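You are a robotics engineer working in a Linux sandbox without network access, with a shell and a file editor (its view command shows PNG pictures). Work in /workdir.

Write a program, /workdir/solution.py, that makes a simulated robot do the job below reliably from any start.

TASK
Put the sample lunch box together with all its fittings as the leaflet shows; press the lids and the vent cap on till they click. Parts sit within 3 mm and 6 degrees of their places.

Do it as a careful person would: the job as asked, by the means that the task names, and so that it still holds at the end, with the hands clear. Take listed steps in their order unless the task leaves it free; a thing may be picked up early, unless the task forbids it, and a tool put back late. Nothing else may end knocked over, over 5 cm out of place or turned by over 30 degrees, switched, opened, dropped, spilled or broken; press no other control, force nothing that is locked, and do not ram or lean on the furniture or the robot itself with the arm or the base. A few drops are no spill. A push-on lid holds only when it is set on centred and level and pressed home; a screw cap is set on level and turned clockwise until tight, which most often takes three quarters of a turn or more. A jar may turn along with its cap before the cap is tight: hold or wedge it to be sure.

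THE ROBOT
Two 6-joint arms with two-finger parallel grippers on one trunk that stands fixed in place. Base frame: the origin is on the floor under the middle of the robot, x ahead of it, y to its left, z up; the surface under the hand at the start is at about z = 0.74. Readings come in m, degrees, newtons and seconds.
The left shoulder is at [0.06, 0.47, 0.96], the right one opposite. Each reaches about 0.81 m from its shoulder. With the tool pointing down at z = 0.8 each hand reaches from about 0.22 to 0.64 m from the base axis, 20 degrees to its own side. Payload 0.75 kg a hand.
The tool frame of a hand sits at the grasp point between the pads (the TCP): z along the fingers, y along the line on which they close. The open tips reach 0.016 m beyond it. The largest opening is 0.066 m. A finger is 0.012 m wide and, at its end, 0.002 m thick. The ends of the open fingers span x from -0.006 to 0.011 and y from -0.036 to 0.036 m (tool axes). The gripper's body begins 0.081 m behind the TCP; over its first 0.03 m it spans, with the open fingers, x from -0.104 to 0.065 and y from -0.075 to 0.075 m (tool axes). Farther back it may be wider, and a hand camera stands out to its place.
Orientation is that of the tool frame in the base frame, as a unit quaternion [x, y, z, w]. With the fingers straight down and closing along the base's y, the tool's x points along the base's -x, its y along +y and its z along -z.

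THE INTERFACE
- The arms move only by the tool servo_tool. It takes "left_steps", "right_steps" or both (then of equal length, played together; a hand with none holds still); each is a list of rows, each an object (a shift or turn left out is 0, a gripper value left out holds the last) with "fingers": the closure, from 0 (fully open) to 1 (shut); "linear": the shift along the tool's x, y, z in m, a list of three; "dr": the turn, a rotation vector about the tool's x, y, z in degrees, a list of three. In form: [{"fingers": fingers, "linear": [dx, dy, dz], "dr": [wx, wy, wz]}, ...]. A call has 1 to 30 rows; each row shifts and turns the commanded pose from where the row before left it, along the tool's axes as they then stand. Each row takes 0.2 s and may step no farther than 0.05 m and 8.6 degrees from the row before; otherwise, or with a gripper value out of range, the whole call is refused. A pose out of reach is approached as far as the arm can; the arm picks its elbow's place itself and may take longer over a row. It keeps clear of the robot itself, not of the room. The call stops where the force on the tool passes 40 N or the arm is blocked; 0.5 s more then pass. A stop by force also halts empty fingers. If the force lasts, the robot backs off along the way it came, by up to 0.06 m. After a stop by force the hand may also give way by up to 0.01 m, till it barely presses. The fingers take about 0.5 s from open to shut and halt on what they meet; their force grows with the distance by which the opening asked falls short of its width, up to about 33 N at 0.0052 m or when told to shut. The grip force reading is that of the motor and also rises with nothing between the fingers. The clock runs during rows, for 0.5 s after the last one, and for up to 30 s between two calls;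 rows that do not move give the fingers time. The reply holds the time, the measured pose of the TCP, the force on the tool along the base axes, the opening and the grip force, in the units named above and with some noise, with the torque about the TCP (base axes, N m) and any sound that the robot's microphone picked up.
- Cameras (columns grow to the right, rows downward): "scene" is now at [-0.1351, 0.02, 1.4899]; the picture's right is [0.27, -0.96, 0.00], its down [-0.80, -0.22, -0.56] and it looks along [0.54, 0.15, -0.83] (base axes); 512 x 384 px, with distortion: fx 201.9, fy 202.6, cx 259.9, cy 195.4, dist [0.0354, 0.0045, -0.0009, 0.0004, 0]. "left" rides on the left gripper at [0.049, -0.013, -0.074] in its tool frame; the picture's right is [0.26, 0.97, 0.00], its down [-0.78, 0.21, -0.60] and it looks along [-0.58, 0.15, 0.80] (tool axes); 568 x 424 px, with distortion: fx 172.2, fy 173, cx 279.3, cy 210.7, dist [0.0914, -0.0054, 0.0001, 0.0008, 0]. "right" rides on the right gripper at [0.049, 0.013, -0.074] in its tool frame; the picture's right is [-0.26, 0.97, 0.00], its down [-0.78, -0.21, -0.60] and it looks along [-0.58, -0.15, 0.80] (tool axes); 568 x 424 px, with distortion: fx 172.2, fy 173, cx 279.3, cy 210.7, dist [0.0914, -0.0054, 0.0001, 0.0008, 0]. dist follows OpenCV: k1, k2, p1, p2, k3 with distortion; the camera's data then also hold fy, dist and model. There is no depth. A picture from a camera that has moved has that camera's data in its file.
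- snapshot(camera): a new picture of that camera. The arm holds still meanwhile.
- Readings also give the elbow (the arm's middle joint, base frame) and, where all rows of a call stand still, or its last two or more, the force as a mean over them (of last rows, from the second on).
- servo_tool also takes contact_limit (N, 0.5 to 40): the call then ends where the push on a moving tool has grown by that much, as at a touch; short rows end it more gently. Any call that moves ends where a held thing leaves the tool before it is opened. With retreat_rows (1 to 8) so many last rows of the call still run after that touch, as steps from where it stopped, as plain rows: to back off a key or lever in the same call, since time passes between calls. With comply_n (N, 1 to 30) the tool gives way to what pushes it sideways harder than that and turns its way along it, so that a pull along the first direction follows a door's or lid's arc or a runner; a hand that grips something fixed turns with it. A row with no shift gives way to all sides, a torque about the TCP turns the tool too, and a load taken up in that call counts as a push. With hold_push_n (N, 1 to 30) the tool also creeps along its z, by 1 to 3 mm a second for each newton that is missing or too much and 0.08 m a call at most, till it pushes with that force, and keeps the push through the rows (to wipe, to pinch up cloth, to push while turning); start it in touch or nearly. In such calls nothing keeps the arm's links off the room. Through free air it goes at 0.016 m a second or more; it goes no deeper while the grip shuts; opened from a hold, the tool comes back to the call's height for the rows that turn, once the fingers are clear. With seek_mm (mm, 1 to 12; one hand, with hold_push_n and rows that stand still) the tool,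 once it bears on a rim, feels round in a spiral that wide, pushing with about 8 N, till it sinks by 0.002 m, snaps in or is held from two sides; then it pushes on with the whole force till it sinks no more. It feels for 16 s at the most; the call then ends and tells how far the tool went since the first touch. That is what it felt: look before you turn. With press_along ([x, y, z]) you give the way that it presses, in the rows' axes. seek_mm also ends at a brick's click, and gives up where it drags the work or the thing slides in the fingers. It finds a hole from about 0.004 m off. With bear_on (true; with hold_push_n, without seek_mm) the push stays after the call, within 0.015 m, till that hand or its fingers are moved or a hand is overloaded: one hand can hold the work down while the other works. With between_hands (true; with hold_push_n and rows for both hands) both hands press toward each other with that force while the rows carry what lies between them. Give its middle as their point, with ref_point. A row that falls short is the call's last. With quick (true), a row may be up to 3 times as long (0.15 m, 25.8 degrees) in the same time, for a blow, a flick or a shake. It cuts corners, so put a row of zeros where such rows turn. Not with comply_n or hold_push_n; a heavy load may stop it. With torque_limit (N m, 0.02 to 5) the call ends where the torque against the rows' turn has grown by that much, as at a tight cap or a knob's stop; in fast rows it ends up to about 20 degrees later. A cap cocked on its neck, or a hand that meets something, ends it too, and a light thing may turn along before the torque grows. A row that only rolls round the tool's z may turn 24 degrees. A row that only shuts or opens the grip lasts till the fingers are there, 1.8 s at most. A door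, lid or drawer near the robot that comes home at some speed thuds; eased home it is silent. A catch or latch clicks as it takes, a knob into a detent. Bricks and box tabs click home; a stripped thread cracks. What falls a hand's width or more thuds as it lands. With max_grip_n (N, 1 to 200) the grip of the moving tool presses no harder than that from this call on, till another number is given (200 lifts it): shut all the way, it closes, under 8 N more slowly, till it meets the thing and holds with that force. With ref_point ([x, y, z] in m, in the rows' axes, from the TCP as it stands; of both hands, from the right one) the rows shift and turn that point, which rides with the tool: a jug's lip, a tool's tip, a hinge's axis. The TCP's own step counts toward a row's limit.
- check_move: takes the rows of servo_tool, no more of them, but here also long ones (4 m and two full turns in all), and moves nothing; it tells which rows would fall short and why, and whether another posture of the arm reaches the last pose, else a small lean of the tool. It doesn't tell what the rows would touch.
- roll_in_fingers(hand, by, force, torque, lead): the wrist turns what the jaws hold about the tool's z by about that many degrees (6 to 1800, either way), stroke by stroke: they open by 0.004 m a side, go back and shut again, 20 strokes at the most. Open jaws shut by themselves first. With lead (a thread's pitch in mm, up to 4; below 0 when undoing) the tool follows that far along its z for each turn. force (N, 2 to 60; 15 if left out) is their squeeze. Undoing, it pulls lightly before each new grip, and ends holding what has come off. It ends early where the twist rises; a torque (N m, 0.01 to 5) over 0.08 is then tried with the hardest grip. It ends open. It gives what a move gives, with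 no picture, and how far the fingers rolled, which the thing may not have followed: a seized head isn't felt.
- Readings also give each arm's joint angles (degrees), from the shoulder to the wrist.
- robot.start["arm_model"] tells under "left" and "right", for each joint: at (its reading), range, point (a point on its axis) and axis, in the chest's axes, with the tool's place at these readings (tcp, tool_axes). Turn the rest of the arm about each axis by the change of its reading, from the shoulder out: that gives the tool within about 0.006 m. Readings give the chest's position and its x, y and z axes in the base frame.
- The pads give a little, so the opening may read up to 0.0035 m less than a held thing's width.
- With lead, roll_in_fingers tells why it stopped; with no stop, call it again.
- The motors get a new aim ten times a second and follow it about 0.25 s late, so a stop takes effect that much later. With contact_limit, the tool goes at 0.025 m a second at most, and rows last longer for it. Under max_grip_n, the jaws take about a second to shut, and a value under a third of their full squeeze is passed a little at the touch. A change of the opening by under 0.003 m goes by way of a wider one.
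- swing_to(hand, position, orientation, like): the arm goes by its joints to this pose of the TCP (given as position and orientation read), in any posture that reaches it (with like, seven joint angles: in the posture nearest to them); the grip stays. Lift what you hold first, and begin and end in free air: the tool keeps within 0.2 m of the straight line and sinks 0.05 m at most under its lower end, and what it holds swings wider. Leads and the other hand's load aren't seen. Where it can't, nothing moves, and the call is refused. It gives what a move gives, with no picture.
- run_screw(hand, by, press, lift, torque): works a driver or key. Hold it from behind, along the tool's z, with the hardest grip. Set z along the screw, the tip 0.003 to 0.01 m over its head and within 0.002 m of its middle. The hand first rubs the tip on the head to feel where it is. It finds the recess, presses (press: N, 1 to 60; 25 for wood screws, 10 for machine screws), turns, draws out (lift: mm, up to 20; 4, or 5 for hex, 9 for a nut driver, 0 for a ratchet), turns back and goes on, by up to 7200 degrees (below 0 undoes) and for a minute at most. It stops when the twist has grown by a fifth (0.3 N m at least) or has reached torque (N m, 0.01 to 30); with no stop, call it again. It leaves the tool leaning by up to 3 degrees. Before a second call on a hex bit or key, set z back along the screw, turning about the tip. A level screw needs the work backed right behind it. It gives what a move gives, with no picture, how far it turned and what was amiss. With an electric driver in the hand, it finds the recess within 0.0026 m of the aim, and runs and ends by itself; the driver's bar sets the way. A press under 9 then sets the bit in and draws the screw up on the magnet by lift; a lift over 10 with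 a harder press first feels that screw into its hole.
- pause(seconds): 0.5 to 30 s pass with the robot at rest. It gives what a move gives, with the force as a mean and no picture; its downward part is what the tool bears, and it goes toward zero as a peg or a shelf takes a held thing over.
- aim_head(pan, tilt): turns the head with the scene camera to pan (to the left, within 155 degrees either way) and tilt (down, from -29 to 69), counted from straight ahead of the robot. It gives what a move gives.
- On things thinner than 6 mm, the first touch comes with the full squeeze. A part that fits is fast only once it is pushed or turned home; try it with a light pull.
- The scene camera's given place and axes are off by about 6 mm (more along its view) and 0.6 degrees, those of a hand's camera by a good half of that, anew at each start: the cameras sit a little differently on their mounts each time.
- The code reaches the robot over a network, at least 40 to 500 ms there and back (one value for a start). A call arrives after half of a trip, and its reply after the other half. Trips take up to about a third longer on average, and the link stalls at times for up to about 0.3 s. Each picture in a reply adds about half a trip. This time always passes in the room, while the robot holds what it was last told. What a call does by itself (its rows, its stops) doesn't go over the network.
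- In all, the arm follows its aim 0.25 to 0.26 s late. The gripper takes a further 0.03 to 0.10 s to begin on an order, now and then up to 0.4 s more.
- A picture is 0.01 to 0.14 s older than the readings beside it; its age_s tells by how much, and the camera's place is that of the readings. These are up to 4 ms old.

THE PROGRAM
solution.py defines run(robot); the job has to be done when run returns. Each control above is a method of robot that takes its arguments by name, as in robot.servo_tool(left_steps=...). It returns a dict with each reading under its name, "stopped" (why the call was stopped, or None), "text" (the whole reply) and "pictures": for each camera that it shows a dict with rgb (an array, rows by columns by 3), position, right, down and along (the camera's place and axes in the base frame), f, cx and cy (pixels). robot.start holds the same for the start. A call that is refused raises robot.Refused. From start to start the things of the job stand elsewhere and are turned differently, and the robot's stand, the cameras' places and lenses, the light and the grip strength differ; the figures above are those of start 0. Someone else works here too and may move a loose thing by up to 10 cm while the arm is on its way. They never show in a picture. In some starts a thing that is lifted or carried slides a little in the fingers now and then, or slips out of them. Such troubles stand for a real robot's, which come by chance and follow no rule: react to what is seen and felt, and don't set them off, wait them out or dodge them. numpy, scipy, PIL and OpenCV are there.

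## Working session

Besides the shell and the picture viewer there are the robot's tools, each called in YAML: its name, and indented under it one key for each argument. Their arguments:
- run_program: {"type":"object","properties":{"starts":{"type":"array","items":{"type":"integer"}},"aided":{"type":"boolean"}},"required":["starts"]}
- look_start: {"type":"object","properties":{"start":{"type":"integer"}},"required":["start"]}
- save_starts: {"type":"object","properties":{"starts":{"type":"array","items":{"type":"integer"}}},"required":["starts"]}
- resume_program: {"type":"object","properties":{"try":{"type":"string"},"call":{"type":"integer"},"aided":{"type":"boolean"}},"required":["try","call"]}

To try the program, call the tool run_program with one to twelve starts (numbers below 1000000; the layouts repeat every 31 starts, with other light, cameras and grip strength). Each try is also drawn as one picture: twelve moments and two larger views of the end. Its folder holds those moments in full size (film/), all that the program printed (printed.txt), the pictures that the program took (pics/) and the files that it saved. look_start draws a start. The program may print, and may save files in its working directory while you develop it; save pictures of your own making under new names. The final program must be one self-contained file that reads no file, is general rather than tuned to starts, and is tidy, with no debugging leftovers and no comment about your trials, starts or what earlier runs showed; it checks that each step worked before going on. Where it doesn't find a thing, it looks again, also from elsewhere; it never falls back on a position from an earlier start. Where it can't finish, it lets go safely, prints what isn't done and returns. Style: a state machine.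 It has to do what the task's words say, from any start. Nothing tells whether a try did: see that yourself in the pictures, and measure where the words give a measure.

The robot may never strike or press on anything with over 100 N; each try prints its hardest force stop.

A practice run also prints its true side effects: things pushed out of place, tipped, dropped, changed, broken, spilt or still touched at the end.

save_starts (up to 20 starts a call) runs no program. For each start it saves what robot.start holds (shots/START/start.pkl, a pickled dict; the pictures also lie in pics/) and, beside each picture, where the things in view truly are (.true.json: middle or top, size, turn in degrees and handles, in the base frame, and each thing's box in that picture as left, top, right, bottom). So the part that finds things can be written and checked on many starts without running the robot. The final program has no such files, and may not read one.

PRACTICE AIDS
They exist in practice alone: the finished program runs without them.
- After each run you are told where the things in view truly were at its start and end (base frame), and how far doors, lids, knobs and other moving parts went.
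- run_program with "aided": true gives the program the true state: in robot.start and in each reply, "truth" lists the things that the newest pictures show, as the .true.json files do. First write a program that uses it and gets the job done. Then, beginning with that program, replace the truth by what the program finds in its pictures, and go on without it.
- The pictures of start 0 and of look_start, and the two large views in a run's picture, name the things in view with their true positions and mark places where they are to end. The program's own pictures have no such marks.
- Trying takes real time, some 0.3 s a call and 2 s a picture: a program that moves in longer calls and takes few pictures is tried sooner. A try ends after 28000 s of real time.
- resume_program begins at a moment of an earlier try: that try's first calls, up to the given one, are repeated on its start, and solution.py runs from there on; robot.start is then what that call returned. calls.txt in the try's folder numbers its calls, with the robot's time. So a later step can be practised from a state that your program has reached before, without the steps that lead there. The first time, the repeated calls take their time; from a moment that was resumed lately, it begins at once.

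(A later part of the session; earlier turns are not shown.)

```bash
cd /workdir && cat src/g_room.py src/i_planning.py src/j_bench.py src/k_finding.py
```

```text
# ---------------------------------------------------------------- free room

class Room:
    """How high things stand on the table, with several margins around them."""

    CORNER, SIZE = np.array([100, -520]), np.array([720, 1100])
    MARGINS = (1, 2, 4, 7)

    def __init__(self, placed):
        heights = np.zeros(self.SIZE, np.uint8)
        solids = [carry(pose, solid.corners) for shape, pose in placed for solid in shape.solids]
        for corners in sorted(solids, key=lambda corners: corners[:, 2].max()):
            rim = cv2.convexHull((8 * (corners[:, :2] - self.CORNER)[:, ::-1]).astype(np.int32))
            cv2.fillConvexPoly(heights, rim, int(np.clip(corners[:, 2].max() - TABLE + 0.5, 0, 255)), shift=3)
        self.maps = np.stack([cv2.dilate(heights, cv2.getStructuringElement(cv2.MORPH_ELLIPSE, (2 * margin + 1,) * 2))
                              for margin in self.MARGINS], -1)

    def heights(self, points):
        cells = np.clip(points[..., :2] - self.CORNER + 0.5, 0, self.SIZE - 1).astype(int)
        return self.maps[cells[..., 0], cells[..., 1]]

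    def clearance(self, poses, points):
        """For each pose, the widest margin that its points keep sideways, or 0."""
        poses = np.asarray(poses, np.float32)
        points = points.astype(np.float32) @ poses[:, :3, :3].transpose(0, 2, 1) + poses[:, None, :3, 3]
        levels = points[..., 2:] - TABLE
        free = ((self.heights(points) <= np.maximum(levels, 0)) & (levels > -3)).all(1)
        return np.r_[0, self.MARGINS][free.sum(1)]


DOWN = spin(Y, 180)
BEARINGS = np.array([spin(Z, toward) @ spin(Y, -tilt) @ spin(Z, roll) @ DOWN for tilt in range(0, 61, 12)
                     for toward in range(-120, 121, 20 if tilt else 360) for roll in range(0, 360, 20)])


def viewpoint(arm, room, target, distance, wish):
    """Joint angles from which an arm's camera sees a point well; wish(angles, sights) adds to their cost."""
    sights = unit([(0, -0.25, 1), (0, -0.42, 1), (0.5, -0.5, 1), (-0.5, -0.5, 1), (0, 0.1, 1)]) @ arm.mount[:3, :3].T
    spots = arm.mount[:3, 3] + np.concatenate([sights * distance * stretch for stretch in (1, 1.3, 1.8)])
    costs = np.repeat(np.add.outer((0, 30, 70), (2, 0, 15, 15, 20)).ravel(), len(BEARINGS)).astype(float)
    poses = np.concatenate([shift(*target) @ BEARINGS @ shift(*-spot) for spot in spots])
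    angles, sights = arm.angles_for(poses), unit(target - (poses @ arm.mount)[:, :3, 3])
    costs += wish(angles, sights)
    order = np.flatnonzero(arm.linkage.margin(angles) > 4)
    order = order[np.argsort(costs[order])]
    hand = hand_points(WIDEST)
    for first in range(0, len(order), 100):
        some = order[first:first + 100]
        clear = room.clearance(shift(z=-25) @ poses[some], hand) == Room.MARGINS[-1]
        if clear.any():
            return angles[some[clear][0]], costs[some[clear][0]]
    return None, np.inf


# ---------------------------------------------------------------- planning

RISE = 70.0
CRAMP = np.array([np.inf, 25, 14, 0, 5, 0, 0, 0])
Hold = namedtuple("Hold", "pose width opening")
Route = namedtuple("Route", "cost way arm hold spot")
Way = Enum("Way", "DIRECT HAND_OVER RELAY DRAG")
NO_ROUTE = Route(np.inf, None, None, None, None)


def cheapest(routes):
    return min(routes, key=lambda route: route.cost, default=NO_ROUTE)


def strain(arm, tools, *others, slack=0.0):
    """How awkward tool poses are for an arm that must also get straight to the other poses."""
    first, cost = arm.angles_for(tools), 0
    for angles in (first, *map(arm.angles_for, others)):
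        margin = arm.linkage.margin(angles)
        fine = (margin > -slack) & (abs(angles - first).max(-1) < 70)
        cost = cost + np.where(fine, np.maximum(20 - margin, 0) ** 2 / 60 + 3 * np.maximum(4 - margin, 0), np.inf)
    return cost


class Reach:
    """What each grasp costs an arm that holds a thing at a pose, in the best of the thing's turns."""

    def __init__(self, arm, room, thing, pose, grasps=None, slack=0.0):
        self.grasps = grasps = grasps or thing.grasps
        tools = pose @ thing.turns[:, None] @ np.array([grasp.pose for grasp in grasps])
        costs = strain(arm, tools, shift(z=RISE) @ tools, slack=slack / 2) + np.where(tools[..., 2, 2] < -0.45, 0, np.inf)
        widths, clearances = np.array([grasp.width for grasp in grasps]), np.zeros(costs.shape, int)
        for width in set(widths):
            chosen = np.isfinite(costs) & (widths == width)
            clearances[chosen] = room.clearance(shift(z=slack) @ tools[chosen], hand_points(width + 3 - slack))
        costs += CRAMP[clearances] + [grasp.cost / 2 for grasp in grasps]
        best = costs.argmin(0), np.arange(len(widths))
        self.costs, self.turns, self.clearances = costs[best], thing.turns[best[0]], clearances[best]

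    def hold(self, index):
        grasp = self.grasps[index]
        return Hold(self.turns[index] @ grasp.pose, grasp.width, min(grasp.width + 3 + self.clearances[index], WIDEST))


class Planner:
    """Finds the cheapest way to get a part from where it lies into its seat."""

    def __init__(self, arms, bench, thing):
        self.arms, self.bench, self.thing, self.room = arms, bench, thing, bench.room(thing)
        held = [grasp._replace(pose=squared(grasp.pose)) for grasp in thing.grasps]
        self.puts = {arm: Reach(arm, self.room, thing, thing.goal, held).costs for arm in arms}
        fingers = np.array([carry(grasp.pose, [TIP, -30 * Z])[:, 0] for grasp in thing.grasps])
        spacing = fingers.min(1)[:, None] - fingers.max(1)
        spacing = np.maximum(spacing, spacing.T)
        self.passing = np.where(thing.plate & (spacing > 50), 60 + np.maximum(72 - spacing, 0), np.inf)

    def reach(self, arm, pose):
        return Reach(arm, self.room, self.thing, pose)

    def best(self):
        route = self.onward(self.thing.pose)
        if route.cost > (130 if self.thing.plate else 65):
            route = cheapest([route, *self.relays(self.arms)])
        if route.cost > (200 if self.thing.plate else 80):
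            route = cheapest([route, *self.drags()])
        return route

    def onward(self, pose):
        """The best route from a pose on which the part isn't laid down again."""
        routes = []
        for arm, other in (self.arms, self.arms[::-1]):
            pick = self.reach(arm, pose)
            for way, costs in ((Way.DIRECT, pick.costs + self.puts[arm]),
                               (Way.HAND_OVER, pick.costs + (self.passing + self.puts[other]).min(1))):
                routes.append(Route(costs.min(), way, arm, pick.hold(costs.argmin()), None))
        return cheapest(routes)

    def elbow_room(self, poses):
        """How far the part would be, at each pose, from anything but bare table."""
        free = self.bench.bare & (self.room.heights(GRID)[..., 0] == 0)
        distances = CELL * cv2.distanceTransform(free.astype(np.uint8), cv2.DIST_L2, 3)
        points = np.array([carry(pose, self.thing.shape.edges[::4, 0]) for pose in poses])
        return distances[cells_of(points)].min(1)

    def spots(self, count=24):
        """Places on the table between the arms where the part can be laid as it is turned now."""
        thing = self.thing
        up = -thing.local[2, :3] if isinstance(thing.carrier, Arm) else thing.pose[2, :3]
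        lie = thing.grounded(max(thing.attitudes(), key=lambda attitude: attitude[2, :3] @ up))
        places = np.array(list(itertools.product(range(250, 560, 15), range(-210, 300, 15),
                                                 range(0, 360, 360 if thing.round else 30))))
        poses = np.array([on_table(*place) @ lie for place in places])
        room = self.elbow_room(poses)
        costs = np.where(room > 9, norm(places[:, :2] - (320, 0), axis=1) - 4 * np.minimum(room, 28), np.inf)
        for _ in range(count):
            if np.isfinite(costs.min()):
                yield poses[costs.argmin()]
                costs[norm(places - places[costs.argmin()], axis=1) < 40] = np.inf

    def relays(self, arms, grasps=None):
        """Routes by way of a spot on the table; given grasps are those by which the part is held already."""
        picks = {arm: np.zeros(1) if grasps else self.reach(arm, self.thing.pose) for arm in arms}
        picks = {arm: pick for arm, pick in picks.items() if grasps or np.isfinite(pick.costs.min())}
        for spot in self.spots() if picks else ():
            onward = self.onward(spot).cost
            for arm, pick in picks.items():
                costs = Reach(arm, self.room, self.thing, spot, grasps).costs + 30
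                if grasps:
                    yield Route(costs[0] + min(onward, 500), Way.RELAY, arm, None, spot)
                else:
                    costs += pick.costs + onward
                    yield Route(costs.min(), Way.RELAY, arm, pick.hold(costs.argmin()), spot)

    def trailing(self, point, step):
        """Where the part ends when it is pulled by one of its points."""
        lever = (point - self.thing.middle) * (1, 1, 0)
        skew = wrap(heading(lever) - heading(step))
        tow = norm(lever) + self.thing.shape.radius ** 2 / (3 * norm(lever) + 1e-6)
        left = 2 * np.degrees(np.arctan(np.tan(np.radians(skew / 2)) * np.exp(-norm(step) / tow)))
        return shift(*point + step) @ spin(Z, left - skew) @ shift(*-point) @ self.thing.pose

    def pulls(self):
        """Pulls that bring the part within reach: their cost, the point, its step and the part's last pose."""
        thing, firm = self.thing, self.bench.room(*self.bench.parts)
        inner = 0.9 * thing.shape.edges[::4, 0] + 0.1 * thing.shape.middle
        points = carry(thing.pose, np.reshape(thing.touches, (-1, 3)))
        for point, bearing, length in itertools.product(points, range(0, 360, 15), (45, 75, 110)):
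            step, lever = length * turn(Z * bearing) @ X, point - thing.middle
            swept = np.array([shift(z=2) @ self.trailing(point, share * step) for share in np.linspace(0.2, 1, 5)])
            spot, middles = self.trailing(point, step), swept[:, 0] @ np.r_[thing.shape.middle, 1]
            if (point[2] < points[:, 2].mean() - 1 or lever @ unit(step) < -5 or firm.clearance(swept, inner).min() == 0
                    or middles.min() < min(thing.middle[0], 310)):
                continue
            onward = min(self.onward(spot).cost, 130 + min(self.reach(arm, spot).costs.min() for arm in self.arms))
            bumps = (self.room.clearance(swept, inner) == 0).sum() + 2 * (self.elbow_room([spot])[0] == 0)
            if np.isfinite(onward):
                yield onward + 12 * bumps + length / 20 + apart(spot, thing.pose)[1] / 2, point, step, spot

    def drags(self):
        """Routes on which the shut fingertips first pull the part along the table."""
        fist = hand_points(0)
        for (cost, point, step, spot), arm in itertools.product(self.pulls(), self.arms):
            tools = shift(*point) @ BEARINGS @ shift(*-TIP - 4.5 * Z)
            ends = spot @ inverse(self.thing.pose) @ tools
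            costs = strain(arm, tools, shift(z=45) @ tools, ends, shift(z=45) @ ends) + 40 * (1 + tools[:, 2, 2])
            for poses in (tools, ends, shift(*step / 2) @ tools):
                fine = np.isfinite(costs)
                costs[fine] += 2 * CRAMP[self.room.clearance(shift(z=2) @ poses[fine], fist)]
            hold = Hold(inverse(self.thing.pose) @ tools[costs.argmin()], 0, 0)
            yield Route(45 + cost + costs.min() / 2, Way.DRAG, arm, hold, spot)


ATTITUDES = np.array([pose_of(rotation, 0) for rotation in Rotation.random(2500, 0).as_matrix()])
BACK_OFF = shift(z=-55)


def meeting(giver, taker, room, stations, costs):
    """A pose in the air for the giver's load, and the best of the taker's poses that are given in its frame."""
    held, hand = inverse(giver.load.local), hand_points(30)
    giving = cKDTree(carry(held, hand_points(giver.opening + 16)))
    gaps = np.array([giving.query(np.r_[carry(pose, hand), carry(pose @ BACK_OFF, hand)])[0].min() for pose in stations])
    costs = costs + np.where(gaps > 14, np.maximum(45 - gaps, 0), np.inf)
    chosen = np.argsort(costs)[:min(140, np.isfinite(costs).sum())]
    places = np.concatenate([shift(*spot) @ ATTITUDES for spot in itertools.product((320, 380), (-50, 50), (900, 960))])

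    def effort(arm, tools):
        outside = -tools[..., 1, 2] * arm.outward
        twisted = np.maximum(abs(arm.angles_for(tools)[..., 3]) - 45, 0)
        return strain(arm, tools, tools @ BACK_OFF) + twisted / 4 + np.where(outside > -0.1, 30 * np.maximum(0.4 - outside, 0), np.inf)

    giver_costs = effort(giver, places @ held)
    some = np.argsort(giver_costs)[:2500]
    places = places[some]
    totals = giver_costs[some, None] + effort(taker, places[:, None] @ stations[chosen]) + costs[chosen]
    for flat in np.argsort(totals, axis=None)[:min(500, np.isfinite(totals).sum())]:
        place, index = places[flat // len(chosen)], chosen[flat % len(chosen)]
        tools = [shift(z=-20) @ place @ pose @ back for pose in (held, stations[index]) for back in (SAME, BACK_OFF)]
        if room.clearance(tools, hand).min() == Room.MARGINS[-1]:
            return place, index
    raise Trouble(f"the hands can't meet at the {giver.load.name}")


# ---------------------------------------------------------------- the bench

TRUNK = Shape("black", [block((100, 178), (-520, 580), (0, 115))])
LEAFLETS = Shape("white", [block((start, 300), (-520, 580), (0, top)) for start, top in ((0, 60), (45, 120), (90, 255))])
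SLOT_FLOOR = 5
CELL = 2.0
GRID = np.stack(np.meshgrid(np.arange(130, 830, CELL), np.arange(-480, 600, CELL), TABLE, indexing="ij"), -1)[:, :, 0]


def cells_of(points):
    cells = np.clip((points - GRID[0, 0])[..., :2] // CELL, 0, np.array(GRID.shape[:2]) - 1).astype(int)
    return cells[..., 0], cells[..., 1]


class Bench:
    """What is known of the things on the table."""

    def __init__(self):
        self.box, self.holder, self.rack = Thing("box", box_shape()), divider_holder(), numeral_rack()
        self.parts = fittings(self.box)
        self.things = [self.box, self.holder, self.rack, *self.parts]
        self.grooved, self.lid = self.parts[0], self.parts[-2]
        self.landmark = self.box
        self.area, self.back, self.bare = GRID[..., 0] > 180, 720.0, None

    def known(self, *but):
        return [thing for thing in self.things if thing.placed and thing not in but]

    def resting(self, *but):
        return [thing for thing in self.known(*but) if not isinstance(thing.carrier, Arm)]

    def room(self, *but):
        standing = [(thing.bulk, thing.pose) for thing in self.resting(*but)]
        return Room(standing + [(TRUNK, on_table(0, 0)), (LEAFLETS, on_table(self.back, 0))])

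    def floor(self, thing, lie):
        """For each cell, how high the broad surface is on which a thing would lie; plates stand in slots."""
        heights = Room([(other.shape, other.pose) for other in self.resting(thing)]).heights(GRID)[..., 0]
        heights = cv2.morphologyEx(heights.copy(), cv2.MORPH_OPEN, np.ones((23, 23), np.uint8))
        return np.minimum(heights, SLOT_FLOOR) if thing.plate and upright(lie) else heights

    def matcher(self, view, thing):
        return Matcher(view, thing.shape, [(other.shape, other.pose) for other in self.known(thing)])

    def fit(self, view, thing, doubt):
        guess = thing.pose
        if thing.carrier is None:
            guess = thing.levelled(guess, TABLE + self.floor(thing, guess)[cells_of(thing.middle)])
        pivot = thing.carrier.pose @ shift(*TIP) if isinstance(thing.carrier, Arm) else shift(*thing.middle)
        frame = adjoint(inverse(guess) @ pivot)
        return self.matcher(view, thing).fit(guess, frame @ spread(*doubt) @ frame.T)

    def refit(self, view, thing, doubt):
        """Corrects a thing's pose by a picture; False if the picture doesn't show it there."""
        fit = self.fit(view, thing, doubt)
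        if fit.support < 0.42 or fit.count < 12:
            return False
        thing.pose = fit.pose
        return True

    def require(self, view, thing, doubt):
        if not self.refit(view, thing, doubt):
            raise Lost(thing)

    def close(self):
        """From now on the box is seen by its lid."""
        lid = self.landmark = self.lid
        lid.ride(None, lid.pose)
        lid.lies = [lid.seat]
        self.box.ride(lid, lid.pose @ inverse(lid.seat))


# ---------------------------------------------------------------- finding things

def table_tint(views):
    """The commonest colour on the middle of the table, in the camera's own values."""
    grid = np.stack(np.meshgrid(np.arange(330, 640, 5), np.arange(-260, 330, 5), TABLE), -1).reshape(-1, 3)
    values = []
    for view in views:
        pixels = view.pixels(grid)
        values += list(sample(cv2.blur(view.rgb, (3, 3)), pixels)[view.shows(pixels)] * view.tint)
    values = np.array(values)
    values = values[values.mean(1) > 0.75 * np.percentile(values.mean(1), 80)]
    tint = max(values[::len(values) // 60], key=lambda value: (angle_between(values, value) < 1.2).sum())
    for _ in range(2):
        tint = np.median(values[angle_between(values, tint) < 1.5], axis=0)
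    return tint


class Finder:
    """Finds things by their colour and footprint in views that are laid onto the table."""

    Sighting = namedtuple("Sighting", "merit thing pose")

    def __init__(self, bench, views, centre=np.zeros(3), radius=np.inf):
        self.bench, self.views, self.likeness = bench, views, {}
        self.region = (norm((GRID - centre)[..., :2], axis=-1) < radius) & bench.area

    def bare_table(self):
        """The cells in which some view shows the table's top."""
        bare = np.zeros(GRID.shape[:2], bool)
        for view in self.views:
            pixels = view.pixels(GRID)
            rgb = sample(cv2.blur(view.rgb, (3, 3)), pixels)
            bare |= view.shows(pixels) & (angle_between(rgb, np.ones(3)) < 2) & (rgb.mean(-1) > 0.5)
        return bare

    def patches(self, view, colour):
        """Where a view shows a colour, apart from known things."""
        if (view, colour) not in self.likeness:
            self.likeness[view, colour] = view.likeness(colour)
        image, holder = self.likeness[view, colour], self.bench.holder
        if colour == "white" and holder.placed:
            before_wood = cv2.erode(view.silhouette(holder.shape, holder.pose), np.ones((5, 5), np.uint8))
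            image = np.maximum(image, before_wood * np.clip((view.rgb[..., 2] - 0.7) / 0.25, 0, 1))
        for thing in self.bench.known():
            if thing.shape.colour == colour:
                image = image * (1 - view.silhouette(thing.shape, thing.pose, 1))
        return image

    def layer(self, colour, heights):
        """How much of a colour the views show at some height above each cell."""
        total, count = np.zeros((2, *GRID.shape[:2]), np.float32)
        for view in self.views:
            pixels = view.pixels(GRID + heights[..., None] * Z)
            weight = view.shows(pixels) * unit(view.pose[:3, 3] - GRID)[..., 2] ** 3
            total, count = total + weight * sample(self.patches(view, colour), pixels), count + weight
        return (total / (count + 0.05)).astype(np.float32)

    def stencil(self, shape, pose):
        """Weights that sum to 1 inside a footprint and to -1 in a band around it."""
        half = int((shape.radius + 16) / CELL)
        inside = np.zeros((4 * (2 * half + 1),) * 2, np.uint8)
        for solid in shape.solids:
            corners = 4 * (carry(pose, solid.corners)[:, 1::-1] / CELL + half) + 2
            cv2.fillConvexPoly(inside, cv2.convexHull(corners.astype(np.int32)), 1)
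        away = cv2.distanceTransform(1 - inside, cv2.DIST_L2, 3) * CELL / 4
        band = (away > 1.5) & (away < 8)
        weights = (inside / inside.sum() - band / band.sum()).astype(np.float32)
        return 16 * cv2.resize(weights, None, fx=0.25, fy=0.25, interpolation=cv2.INTER_AREA)

    def candidates(self, thing, lie, count):
        """The places that best match the footprint of a thing that lies in one way."""
        height = max(thing.shape.solids, key=lambda solid: solid.hull.volume).corners @ lie[2, :3] + lie[2, 3]
        floor = self.bench.floor(thing, lie)
        layer = self.layer(thing.shape.colour, floor + height.max())
        yaws = [0] if thing.round and abs(lie[2, 2]) > 0.9 else np.arange(0, 180, 4)
        scores = np.array([cv2.filter2D(layer, -1, self.stencil(thing.shape, spin(Z, yaw) @ lie)) for yaw in yaws])
        best, rack = scores.max(0) * self.region, self.bench.rack
        if rack.placed:
            best *= rack.shape.gap(carry(inverse(rack.pose), GRID + 8 * Z)) > 4
        for _ in range(count):
            cell = np.unravel_index(best.argmax(), best.shape)
            if best[cell] > 0.12:
                yaw = yaws[scores[(slice(None), *cell)].argmax()]
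                yield best[cell], shift(z=floor[cell]) @ on_table(*GRID[cell][:2], yaw)
            best[norm(GRID - GRID[cell], axis=-1) < max(0.6 * thing.shape.radius, 25)] = 0

    def overlap(self, matcher, pose):
        """How well a shape's silhouette and the patch of its colour agree, from 0 to 1."""
        view, eye = matcher.view, matcher.view.pose[:3, 3]
        pixels = np.argwhere(view.silhouette(matcher.shape, pose, 6) > view.masked)
        pixels = pixels[::len(pixels) // 1000 + 1]
        points = eye + view.rays(pixels[:, ::-1])
        depth = matcher.shape.depth(eye, points, pose)
        expected = np.isfinite(depth)
        for shape, place in matcher.others:
            expected &= depth < shape.depth(eye, points, place)
        seen = self.patches(view, matcher.shape.colour)[tuple(pixels.T)]
        return np.minimum(seen, expected).sum() / (np.maximum(seen, expected).sum() + 1)

    def confirm(self, thing, pose):
        """Fits a thing in the views that show it best: how well it suits them, and its pose."""
        matchers = [self.bench.matcher(view, thing) for view in self.views]
        counts = [len(matcher.visible(pose)[0]) for matcher in matchers]
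        frame = adjoint(inverse(pose) @ shift(*carry(pose, thing.shape.middle)))
        covariance, merits = frame @ spread(*resting_doubt(pose, 2.5, 2.5)) @ frame.T, []
        for index in np.argsort(counts)[:-4:-1]:
            if counts[index] >= max(10, 0.5 * max(counts)):
                fit = matchers[index].fit(pose, covariance)
                pose, covariance = fit.pose, fit.covariance + frame @ spread(0.8, 0.8, 0.2, 0.1, 0.1, 0.3) @ frame.T
                merits.append(fit.count and fit.support + self.overlap(matchers[index], pose) / 2)
        return np.mean(merits or [0]), pose

    def sightings(self, thing):
        places = [(score, place, lie) for lie in thing.lies for score, place in self.candidates(thing, lie, 4)]
        for score, place, lie in places:
            if score > (0.25 if thing.round else 0.45) * max(place[0] for place in places):
                oddness = sum([lie[2, 2] < 1 and not thing.plate, place[2, 3] > TABLE + 10])
                for turned in TWOFOLD[:1 + (len(thing.turns) == 1 or abs(lie[2, 2]) < 0.5)]:
                    merit, pose = self.confirm(thing, place @ turned @ lie)
                    yield self.Sighting(merit + score / 2 - 0.15 * oddness, thing, pose)

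    def find(self, things):
        """Gives each of the things the best place that no other of them explains better."""
        for thing in things:
            thing.carrier = thing.local = None
        found = [sighting for thing in things for sighting in self.sightings(thing)]
        for merit, thing, pose in sorted(found, key=lambda sighting: -sighting.merit):
            middle = carry(pose, thing.shape.middle)
            if thing.local is None and merit > 0.75 and not any(
                    other.shape.colour == thing.shape.colour and norm((other.middle - middle)[:2]) < 22
                    for other in things if other.local is not None):
                thing.pose = pose
        return found

    def roughly(self, thing):
        """About where a large thing stands, from views whose cameras' poses are still in doubt."""
        fits = [Matcher(view, thing.shape).fit(place, spread(14, 14, 5, 2.5, 2.5, 4), 3, 0.55)
                for _, place in self.candidates(thing, SAME, 3) for view in self.views]
        best = max(fits, key=lambda fit: (fit.support - 0.35) * fit.count, default=None)
        if best is None:
            raise Trouble(f"the {thing.name} is not to be seen")
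        return on_table(*best.pose[:2, 3], heading(best.pose[:3, 0]) % 180 - 180)

    def take_stock(self):
        """Finds the parts and their neighbours, and how far the free table reaches."""
        bench, bare = self.bench, self.bare_table()
        for axis in (0, 1):
            counts = (bare & self.region).sum(1 - axis)
            lines = np.moveaxis(GRID[..., axis], axis, 0)[counts > 0.25 * counts.max()]
            self.region &= (GRID[..., axis] > lines.min() - 5) & (GRID[..., axis] < lines.max() + 5)
        self.find([bench.holder, bench.rack])
        self.find(bench.parts[1:])
        bench.back = max(carry(thing.pose, thing.shape.corners)[:, 0].max() for thing in bench.known(bench.grooved)) + 15
        self.region &= GRID[..., 0] < bench.back
        self.find([bench.grooved])
        bench.area = cv2.dilate(self.region.astype(np.uint8), np.ones((5, 41), np.uint8)) > 0
        bench.bare = bare | (Room([(thing.shape, thing.pose) for thing in bench.known()]).heights(GRID)[..., -1] > 0)

    def relocate(self, thing):
        """Finds one thing anew; False, with its pose as before, if it isn't in the views."""
        before = thing.carrier, thing.local
        self.find([thing])
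        if thing.local is None:
            thing.carrier, thing.local = before
            return False
        return True


def rib_ripple(view, pose, heights):
    """How much the shade changes across the ribs of a grooved divider, were it at this pose."""
    across, up = np.meshgrid(np.arange(-14, 14.1, 0.5), np.linspace(*heights, 8))
    pixels = view.pixels(carry(pose, np.stack([across, np.full_like(up, 4), up], -1)))
    if not view.shows(pixels).all() or unit(carry(inverse(pose), view.pose[:3, 3]))[1] < 0.25:
        return 0.0
    shade = np.log(sample(view.rgb, pixels).mean((0, 2)) + 0.05)
    return abs(gaussian_filter1d(shade, 1) - gaussian_filter1d(shade, 8, mode="nearest"))[6:-6].mean()


def read_ribs(divider, views):
    """Turns the grooved divider's pose so that its ribs are where the views show them, if they do."""
    poses = [divider.pose @ flip for flip in FLIPS]
    top, middle, bottom = np.array([[max(rib_ripple(view, pose, zone) for view in views) for pose in poses]
                                    for zone in ((26, 31), (15, 21), (4, 9))])
    best = np.argmax(middle + top - bottom)
    if min(top[best], middle[best]) < 0.045:
        return False
    divider.pose = poses[best]
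    return True
```

```bash
cd /workdir && cat lg.sh sm.sh rs.py; ls runs | tail -12; ./lg.sh 023_start5 | tail -40; cat exp/common.py exp/log.py
```

```text
#!/bin/bash
grep -v "joints allow" runs/$1/out.txt | sed 's/  */ /g; s/\[ /[/g; s/ \]/]/g; s/array//g; s/np.float64//g'
#!/bin/bash
# summary of runs
for d in /workdir/runs/$1_*; do echo "== $(basename $d)"; /workdir/lg.sh $(basename $d) | grep "RECOV\|RESULT\|MISS\| off [^b]\|Error\|File\|route [RD][ER]\|TEXT\|cpu" | grep -v "heard: snap" | python3 -c "
import sys,re
NOM={'grooved divider':(5.5,0,21.5),'short divider':(-42.6,0,21.5),'orange pot':(51,-29,18),'purple pot':(51,29,18),'orange pot lid':(51,-29,30),'purple pot lid':(51,29,30),'cutlery rest':(0,0,44),'spoon':(0.8,-13.6,49.5),'fork':(0.8,13.6,49.5),'box lid':(0,0,72.6),'vent cap':(0,0,89)}
ok=[];n=0
for l in sys.stdin:
    m=re.search(r'RESULT (.*) (True|False) tries (\d+) \[(.*?)\] (\S+) (\S+)',l)
    if m:
        d=sum((float(a)-b)**2 for a,b in zip(m[4].split(),NOM[m[1]]))**.5
        ok.append('%.1f'%d+('x'+m[3])*(m[3]!='1'))
        if d<2.3 and m[2]=='True' and float(m[6])<3: continue
    n+=1
    if n<${2:-9}: print(l.rstrip()[:170])
print('  ',' '.join(ok))
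"; done
# rs.py run time [extra files]: builds solution.py to resume at the last state entered before that time
import sys,pickle,base64,os
D=pickle.load(open(f'runs/{sys.argv[1]}/log.pkl','rb')); s=[s for s in D['snaps'] if s[1]<=float(sys.argv[2])+.5 and s[2]!='recover'][-1]
open('exp/resume.py','w').write('RESUME=%r\n'%base64.b64encode(pickle.dumps((D['start'],s))))
os.system('./mk.sh exp/common.py exp/log.py exp/resume.py '+' '.join(sys.argv[3:])); print('call',*s[:3])
022_start4
022_start5
022_start7
022_start8
023_start11
023_start12
023_start13
023_start14
023_start15
023_start16
023_start5
023_start9
386 grip 51.00 -> 51.00 0.10
388 line dz -16 miss [0.8 0.5 0.9] w 51.0
390 grip 0.00 -> 39.30 32.90
392 line dz 70 miss [0.8 -0.1 -0.2] w 39.3
392 fit#52 orange pot lid tight 0.78 58 d [1.7 -0.1 -0.3 -0. -0.2 0.] err [0.2 -4.1 -0.9] tilt 0
392 fit#52 orange pot lid loose 0.88 53 d [1.8 -0.1 -0.4 -0. 0.9 0.] err [0.3 -4.1 -0.9] tilt 0
392 BRING
397 TEXT stopped in row 16 (right hand): the held thing left the tool; the commanded pose is now the measured one
397 RECOVER !! the right arm was halted
399 grip 46.00 -> 45.70 0.00
399 CHOOSE
399 SEARCH orange pot lid
413 find#54 orange pot lid [135.] err [0.9 -1.8 -6.7] up [-0. 0. 1.] tilt 21
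413 CHOOSE
413 PLAN orange pot lid
413 route DIRECT right 40.37 open 45 at [0. -0. 8.6] tilt 14.99
413 APPROACH
418 fit#55 orange pot lid 0.62 45 d [-0. -0.8 -0.2 -0. 0. -0.8] err [0.9 -2.6 -7.2] tilt 21
418 PICK
420 line dz -52 miss [-1.2 -0.5 -0.1] w 56.9
420 fit#56 orange pot lid 0.46 49 d [-0. 1.1 -0.3 -0. 0. 0.] err [0.8 -1.5 -7.4] tilt 21
421 grip 45.00 -> 44.90 0.00
423 line dz -19 miss [-1. -1. -0.2] w 44.9
425 grip 0.00 -> 39.40 32.70
428 line dz 70 miss [-1. -0. 1.3] w 39.4
428 fit#57 orange pot lid tight 0.16 69 d [-0.5 -0.2 -0.6 -0.1 0.4 0.] err [0.9 -2.6 -7.9] tilt 21
428 fit#57 orange pot lid loose 0.76 45 d [-0.6 -0.5 5.5 -6.5 19.7 0.3] err [0.7 -2.9 -1.8] tilt 21
428 BRING
428 RECOVER !! the orange pot lid can't be set down as it is held
430 line dz 5 miss [-0.3 -0.3 0.2] w 39.4
430 RECOVER !! there is no room to lay the orange pot lid down
430 RECOVER !! there is no room to lay the orange pot lid down
430 RECOVER !! there is no room to lay the orange pot lid down
430 RECOVER !! there is no room to lay the orange pot lid down
430 RECOVER !! there is no room to lay the orange pot lid down
430 RECOVER !! there is no room to lay the orange pot lid down
430 RECOVER !! there is no room to lay the orange pot lid down
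430 RECOVER !! there is no room to lay the orange pot lid down
430 FINISH
430 cpu 98.68

np.set_printoptions(precision=1,suppress=True,linewidth=170)
import pickle,types,time,traceback
NAMES={'orange pot':'orange sauce pot','purple pot':'purple sauce pot','spoon':'thick spoon','fork':'thick fork','box lid':'lunch box lid','box':'sample lunch box','numeral rack':'numeral holder'}
LOG=[]; SNAPS=[]; G=types.SimpleNamespace(calls=0,t=0,out=None,tag='',truth={},fresh={},reply=None)
def P(*a):
    if G.out is None: G.out=open('out.txt','w')
    print('%.0f'%G.t,*[('%.2f'%x if isinstance(x,float) else x) for x in a],file=G.out,flush=True)
class Rec:
    def __init__(s,robot):
        s.r=robot; s.start=robot.start; s.Refused=robot.Refused; G.truth={t['name']:t for t in robot.start.get('truth',[])}
    def __getattr__(s,n):
        def f(**k):
            r=getattr(s.r,n)(**k); G.calls+=1; G.t=r.get('time',G.t)
            if n=='snapshot': G.fresh={t['name']:t for t in r.get('truth',[])}; G.truth={**G.truth,**G.fresh}
            else:
                G.reply=r
                for l in r['text'].split('\n'):
                    if 'short by' in l or not l.startswith(('time','left','right','chest','head','stops so far')): P('   TEXT',l[:260])
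            return r
        return f
def TT(n): t=G.truth[NAMES.get(n,n)]; return on_table(1000*t['centre'][0],1000*t['centre'][1],t['yaw'])
def wrapm(cls,name):
    def deco(f):
        old=getattr(cls,name); setattr(cls,name,lambda *a,**k:f(old,*a,**k))
    return deco
@wrapm(Arm,'look')
def _(old,a):
    v=old(a); pic=dict(v.picture); pic['rgb']=cv2.imencode('.png',np.asarray(pic['rgb'],np.uint8))[1]
    LOG.append(dict(h=a.side,tag=G.tag,t=G.t,pic=pic,opening=a.opening,truth=G.truth,fresh=list(G.fresh),fits=[])); return v
@wrapm(Matcher,'fit')
def _(old,m,g,c,*r):
    G.fit=old(m,g,c,*r); G.guess=g; G.cov=c; return G.fit
@wrapm(Bench,'fit')
def _(old,b,v,t,d):
    poses={x.name:x.pose for x in b.known()}; f=old(b,v,t,d); tr=G.fresh.get(NAMES.get(t.name,t.name))
    LOG[-1]['fits'].append(dict(name=t.name,guess=G.guess,cov=G.cov,pose=f.pose,support=f.support,count=f.count,poses=poses))
    dm=carry(f.pose,t.shape.middle)-carry(G.guess,t.shape.middle)
    P('  fit#%d'%(len(LOG)-1),t.name,{Hands.SLID:'loose',Hands.GRIPPED:'tight',Hands.DROOPED:'tight'}.get(d,''),float(f.support),f.count,'d',np.r_[dm,turn_vector(f.pose[:3,:3]@G.guess[:3,:3].T)],*(['err',carry(f.pose,t.shape.middle)-1000*np.array(tr['centre']),'tilt',tr['tilt']] if tr else []))
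    return f
@wrapm(Arm,'line')
def _(old,a,*g,**k):
    z=a.pose[2,3]; old(a,*g,**k); P('    line dz %.0f miss'%(g[-1][2,3]-z),carry(a.pose,TIP)-carry(g[-1],TIP),'w %.1f'%a.opening)
@wrapm(Arm,'grip')
def _(old,a,w):
    old(a,w); P('    grip',float(w),'->',a.opening,G.reply[a.side+'_grip_force'])
def save(robot,arms):
    st=dict(robot.start); st['pictures']={k:{**p,'rgb':None} for k,p in st.get('pictures',{}).items()}
    pickle.dump(dict(log=LOG,snaps=SNAPS,start=st,cal={a.side:(a.offsets,a.mount,a.tint,a.flange) for a in arms}),open('log.pkl','wb'))
def rel(n):
    t=G.truth[NAMES.get(n,n)]; b=TT('box'); return carry(inverse(b),1000*np.array(t['centre'])),wrap(t['yaw']-heading(b[:3,0])),t['tilt'],1000*np.array(t['foot_top_z'])-740

for _s in State:
    if _s is State.END: continue
    def _mk(name):
        @wrapm(Job,name)
        def _(old,j):
            SNAPS.append((G.calls,G.t,name,freeze(j))); G.tag=name; P(name.upper(),*([j.part.name] if j.part and name in('plan','search') else []),*(['!!',j.trouble] if name=='recover' else []))
            try: r=old(j)
            except Trouble:
                if name=='check': result(j)
                raise
            if name=='plan': P('  route',j.route.way.name,j.arm.side,float(j.route.cost),'open',j.route.hold.opening,'at',carry(j.route.hold.pose,TIP),'tilt',float(angle_between((j.part.pose@j.route.hold.pose)[:3,2],-Z)),*([j.route.spot[:2,3]] if j.route.spot is not None else []))
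            if name=='calibrate':
                for a in j.arms: P('  cal',a.side,a.offsets,a.flange[:3,3])
                for t in j.bench.things:
                    tr=G.truth.get(NAMES.get(t.name,t.name))
                    if not t.placed: P('  !! MISSING',t.name)
                    elif tr and (norm(t.middle-1000*np.array(tr['centre']))>10 or t is j.bench.box): P('  off',t.name,t.middle-1000*np.array(tr['centre']),float(wrap(heading(t.pose[:3,0])-tr['yaw'])))
            if name=='check': result(j)
            return r
    _mk(_s.name.lower())
def result(j):
    if G.truth: P('RESULT',j.part.name,j.part.fitted,'tries',j.tries,*rel(j.part.name))
@wrapm(Arm,'push')
def _(old,a,f):
    z=a.pose[:3,3]; old(a,f); P('    push',f,a.pose[:3,3]-z,a.clicks)
@wrapm(Finder,'find')
def _(old,f,things):
    r=old(f,things)
    if len(things)==1:
        t=things[0]; tr=G.truth.get(NAMES.get(t.name,t.name))
        P('  find#%d'%(len(LOG)-1),t.name,np.array(sorted([100*s.merit for s in r])[::-1][:4]).round(),*(['err',t.middle-1000*np.array(tr['centre']),'up',t.pose[2,:3],'tilt',tr['tilt']] if tr and t.placed else []))
    return r
import io,zlib,base64
def _objs(j): return [j.robot,j.bench,j.hands,*j.arms,*j.bench.things,Hold,Route,*Way]
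def freeze(j):
    O=_objs(j)
    class Pk(pickle.Pickler):
        def persistent_id(s,o): return next((i for i,x in enumerate(O) if x is o),None)
    b=io.BytesIO(); Pk(b).dump(({**j.__dict__,'trouble':None},j.bench.__dict__,[{k:v for k,v in a.__dict__.items() if k!='linkage'} for a in j.arms],[a.linkage.__dict__ for a in j.arms],[{k:getattr(t,k) for k in('carrier','local','fitted','lies')} for t in j.bench.things],G.truth)); return zlib.compress(b.getvalue())
def thaw(j,data):
    O=_objs(j)
    class U(pickle.Unpickler):
        def persistent_load(s,i): return O[i]
    a,b,c,l,d,G.truth=U(io.BytesIO(zlib.decompress(data))).load(); j.__dict__.update(a); j.bench.__dict__.update(b)
    for x,y in [*zip(j.arms,c),*zip([a.linkage for a in j.arms],l),*zip(j.bench.things,d)]: x.__dict__.update(y)
RESUME=None
def run(robot):
    robot=Rec(robot); t0=time.process_time()
    if RESUME:
        robot.start,(G.calls,G.t,name,data)=pickle.loads(base64.b64decode(RESUME)); j=Job(robot); thaw(j,data)
        def first(): del j.calibrate; return State[name.upper()]
        j.calibrate=first
    else: j=Job(robot)
    try: j.run()
    except Exception: P(traceback.format_exc()); print('CRASH')
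    P('cpu',time.process_time()-t0)
    save(robot,j.arms)
```

```bash
cd /workdir && cat show.py; python3 show.py 023_start5 53,54,55,56,57 ; cat runs/023_start5/printed.txt; ls runs/023_start5
```

```text
# show.py run idx[,idx..] [mm] : fits of the pictures; mm>0 zooms on the first fit
from core import *
ims=[]
args=sys.argv[1:]; mm=float(args.pop()) if len(args)%2 else 0
for run,ii in zip(args[::2],args[1::2]):
  L=load(run)
  for i in map(int,ii.split(',')):
    e=L[i]; v=vw(e); B=Bench(); S={t.name:t.shape for t in B.things}
    items=[(S[f['name']],f['pose'],[(S[n],p) for n,p in f['poses'].items() if n!=f['name']]) for f in e['fits']]
    im=zoom(v,carry(items[0][1],items[0][0].middle),mm,(420,360),items) if mm and items else draw(v,items,1.25)
    cv2.putText(im,'%s #%d '%(run,i)+' '.join('%s %.2f'%(f['name'][:9],f['support']) for f in e['fits']),(3,12),0,.4,(0,255,0)); ims.append(im)
tile(ims,min(len(ims),4 if mm else 2))
The right arm is not parked: there is no room to lay the orange pot lid down.
Not fitted: orange pot lid, purple pot lid, cutlery rest, spoon, fork, box lid, vent cap, as there is no room to lay the orange pot lid down.
calls.txt
film
film.png
log.pkl
out.txt
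pics
printed.txt
solution.py
```

View /workdir/v/a.png

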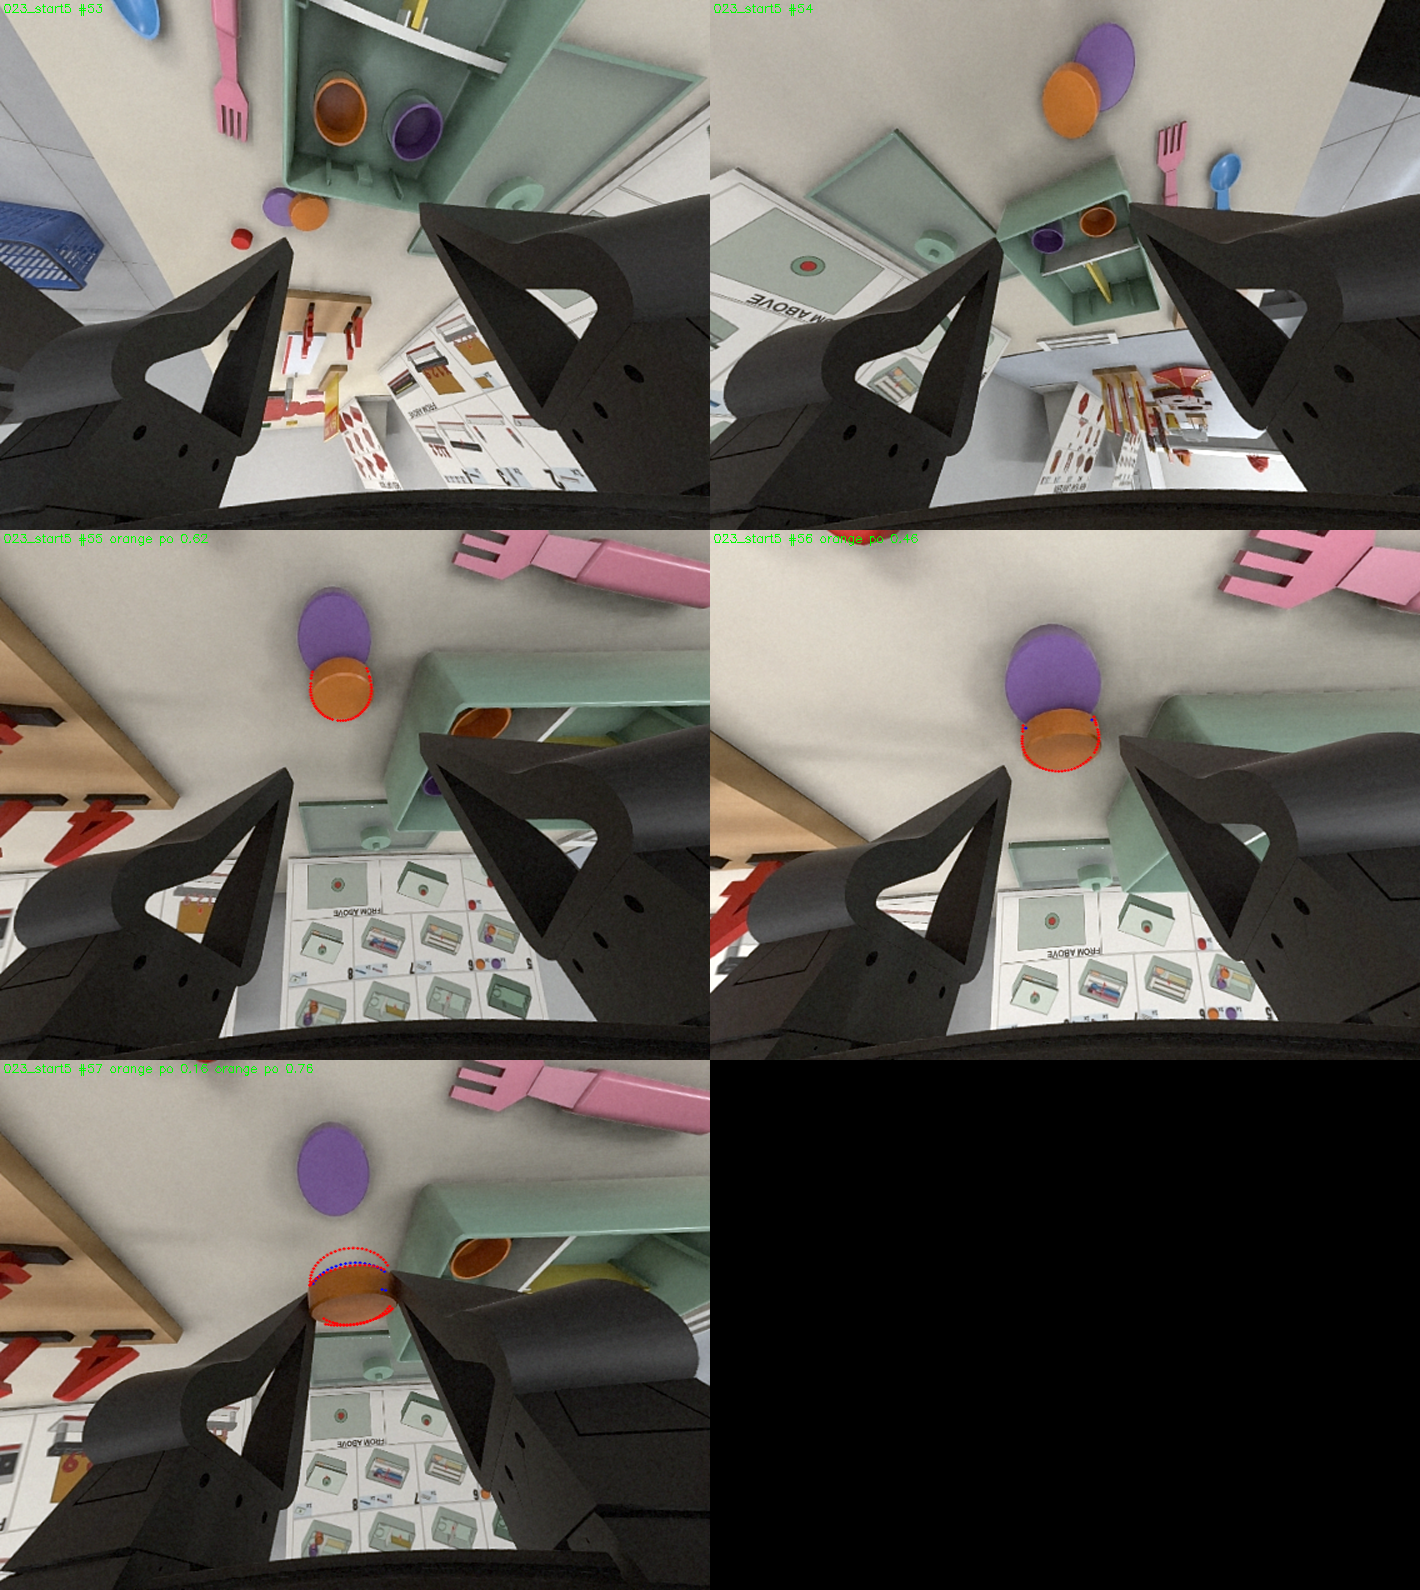

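```bash
cd /workdir && for f in runs/*/out.txt; do if grep -q "left the tool" $f; then echo "== $f"; d=$(basename $(dirname $f)); ./lg.sh $d | grep -A12 "left the tool" | grep "left the tool\|find#\|RECOV" | cut -c1-150; fi; done; ls -d runs/* | wc -l; ls runs | tr '\n' ' '
```

```text
== runs/019_start1/out.txt
184 TEXT stopped in row 8 (left hand): the held thing left the tool; the commanded pose is now the measured one
184 RECOVER !! the left arm was halted
202 find#23 grooved divider [171. 171. 149. 149.] err [2.3 4.6 -0.] up [0. -1. -0.] tilt 90
== runs/019_start23/out.txt
772 TEXT stopped in row 8 (right hand): the held thing left the tool; the commanded pose is now the measured one
772 RECOVER !! the right arm was halted
798 RECOVER !! the box lid is not where it was
831 find#92 box lid [115.] err [0.1 -0.4 1.] up [-0. -0. 1.] tilt 0
867 TEXT stopped in row 7 (right hand): the held thing left the tool; the commanded pose is now the measured one
867 RECOVER !! the right arm was halted
892 RECOVER !! the box lid is not where it was
914 find#99 box lid [123.] err [-0.3 0.3 1.2] up [-0. 0. 1.] tilt 0
== runs/022_start5/out.txt
189 TEXT stopped in row 7 (left hand): the held thing left the tool; the commanded pose is now the measured one
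189 RECOVER !! the left arm was halted
201 find#25 grooved divider [170. 166. 165. 163.] err [2.1 -3.6 -3.9] up [-0. -1. 0.1] tilt 90
220 find#27 grooved divider [148. 146. 146. 144.] err [1.2 -4.6 1.4] up [0. 1. -0.1] tilt 90
== runs/023_start11/out.txt
440 TEXT stopped in row 9 (left hand): the held thing left the tool; the commanded pose is now the measured one
440 RECOVER !! the left arm was halted
452 find#65 cutlery rest [160. 114. 107.] err [-7.4 0.4 1.3] up [-0. 0. 1.] tilt 0
== runs/023_start14/out.txt
272 TEXT stopped in row 8 (left hand): the held thing left the tool; the commanded pose is now the measured one
272 RECOVER !! the left arm was halted
290 find#30 grooved divider [171. 167. 165. 162.] err [-5. -0. -3.5] up [0. -1. 0.1] tilt 90
312 find#32 grooved divider [167. 164. 163. 153.] err [-4.4 -0.9 -4.2] up [-0. -1. -0.1] tilt 90
== runs/023_start5/out.txt
397 TEXT stopped in row 16 (right hand): the held thing left the tool; the commanded pose is now the measured one
397 RECOVER !! the right arm was halted
413 find#54 orange pot lid [135.] err [0.9 -1.8 -6.7] up [-0. 0. 1.] tilt 21
52
002_start1 004_start1 005_start1 006_start10 006_start3 006_start41 007_start3 008_start3 009_start3 010_start3 011_start26 011_start8 012_start4 013_start23 013_start26 013_start3 013_start6 014_start23 014_start3 015_start3 016_start23 016_start3 017_start6 018_start15 018_start26 018_start8 019_start0 019_start1 019_start10 019_start23 020_start0 020_start1 020_start10 020_start6 021_start0 021_start1 021_start10 021_start6 022_start2 022_start3 022_start4 022_start5 022_start7 022_start8 023_start11 023_start12 023_start13 023_start14 023_start15 023_start16 023_start5 023_start9 
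```

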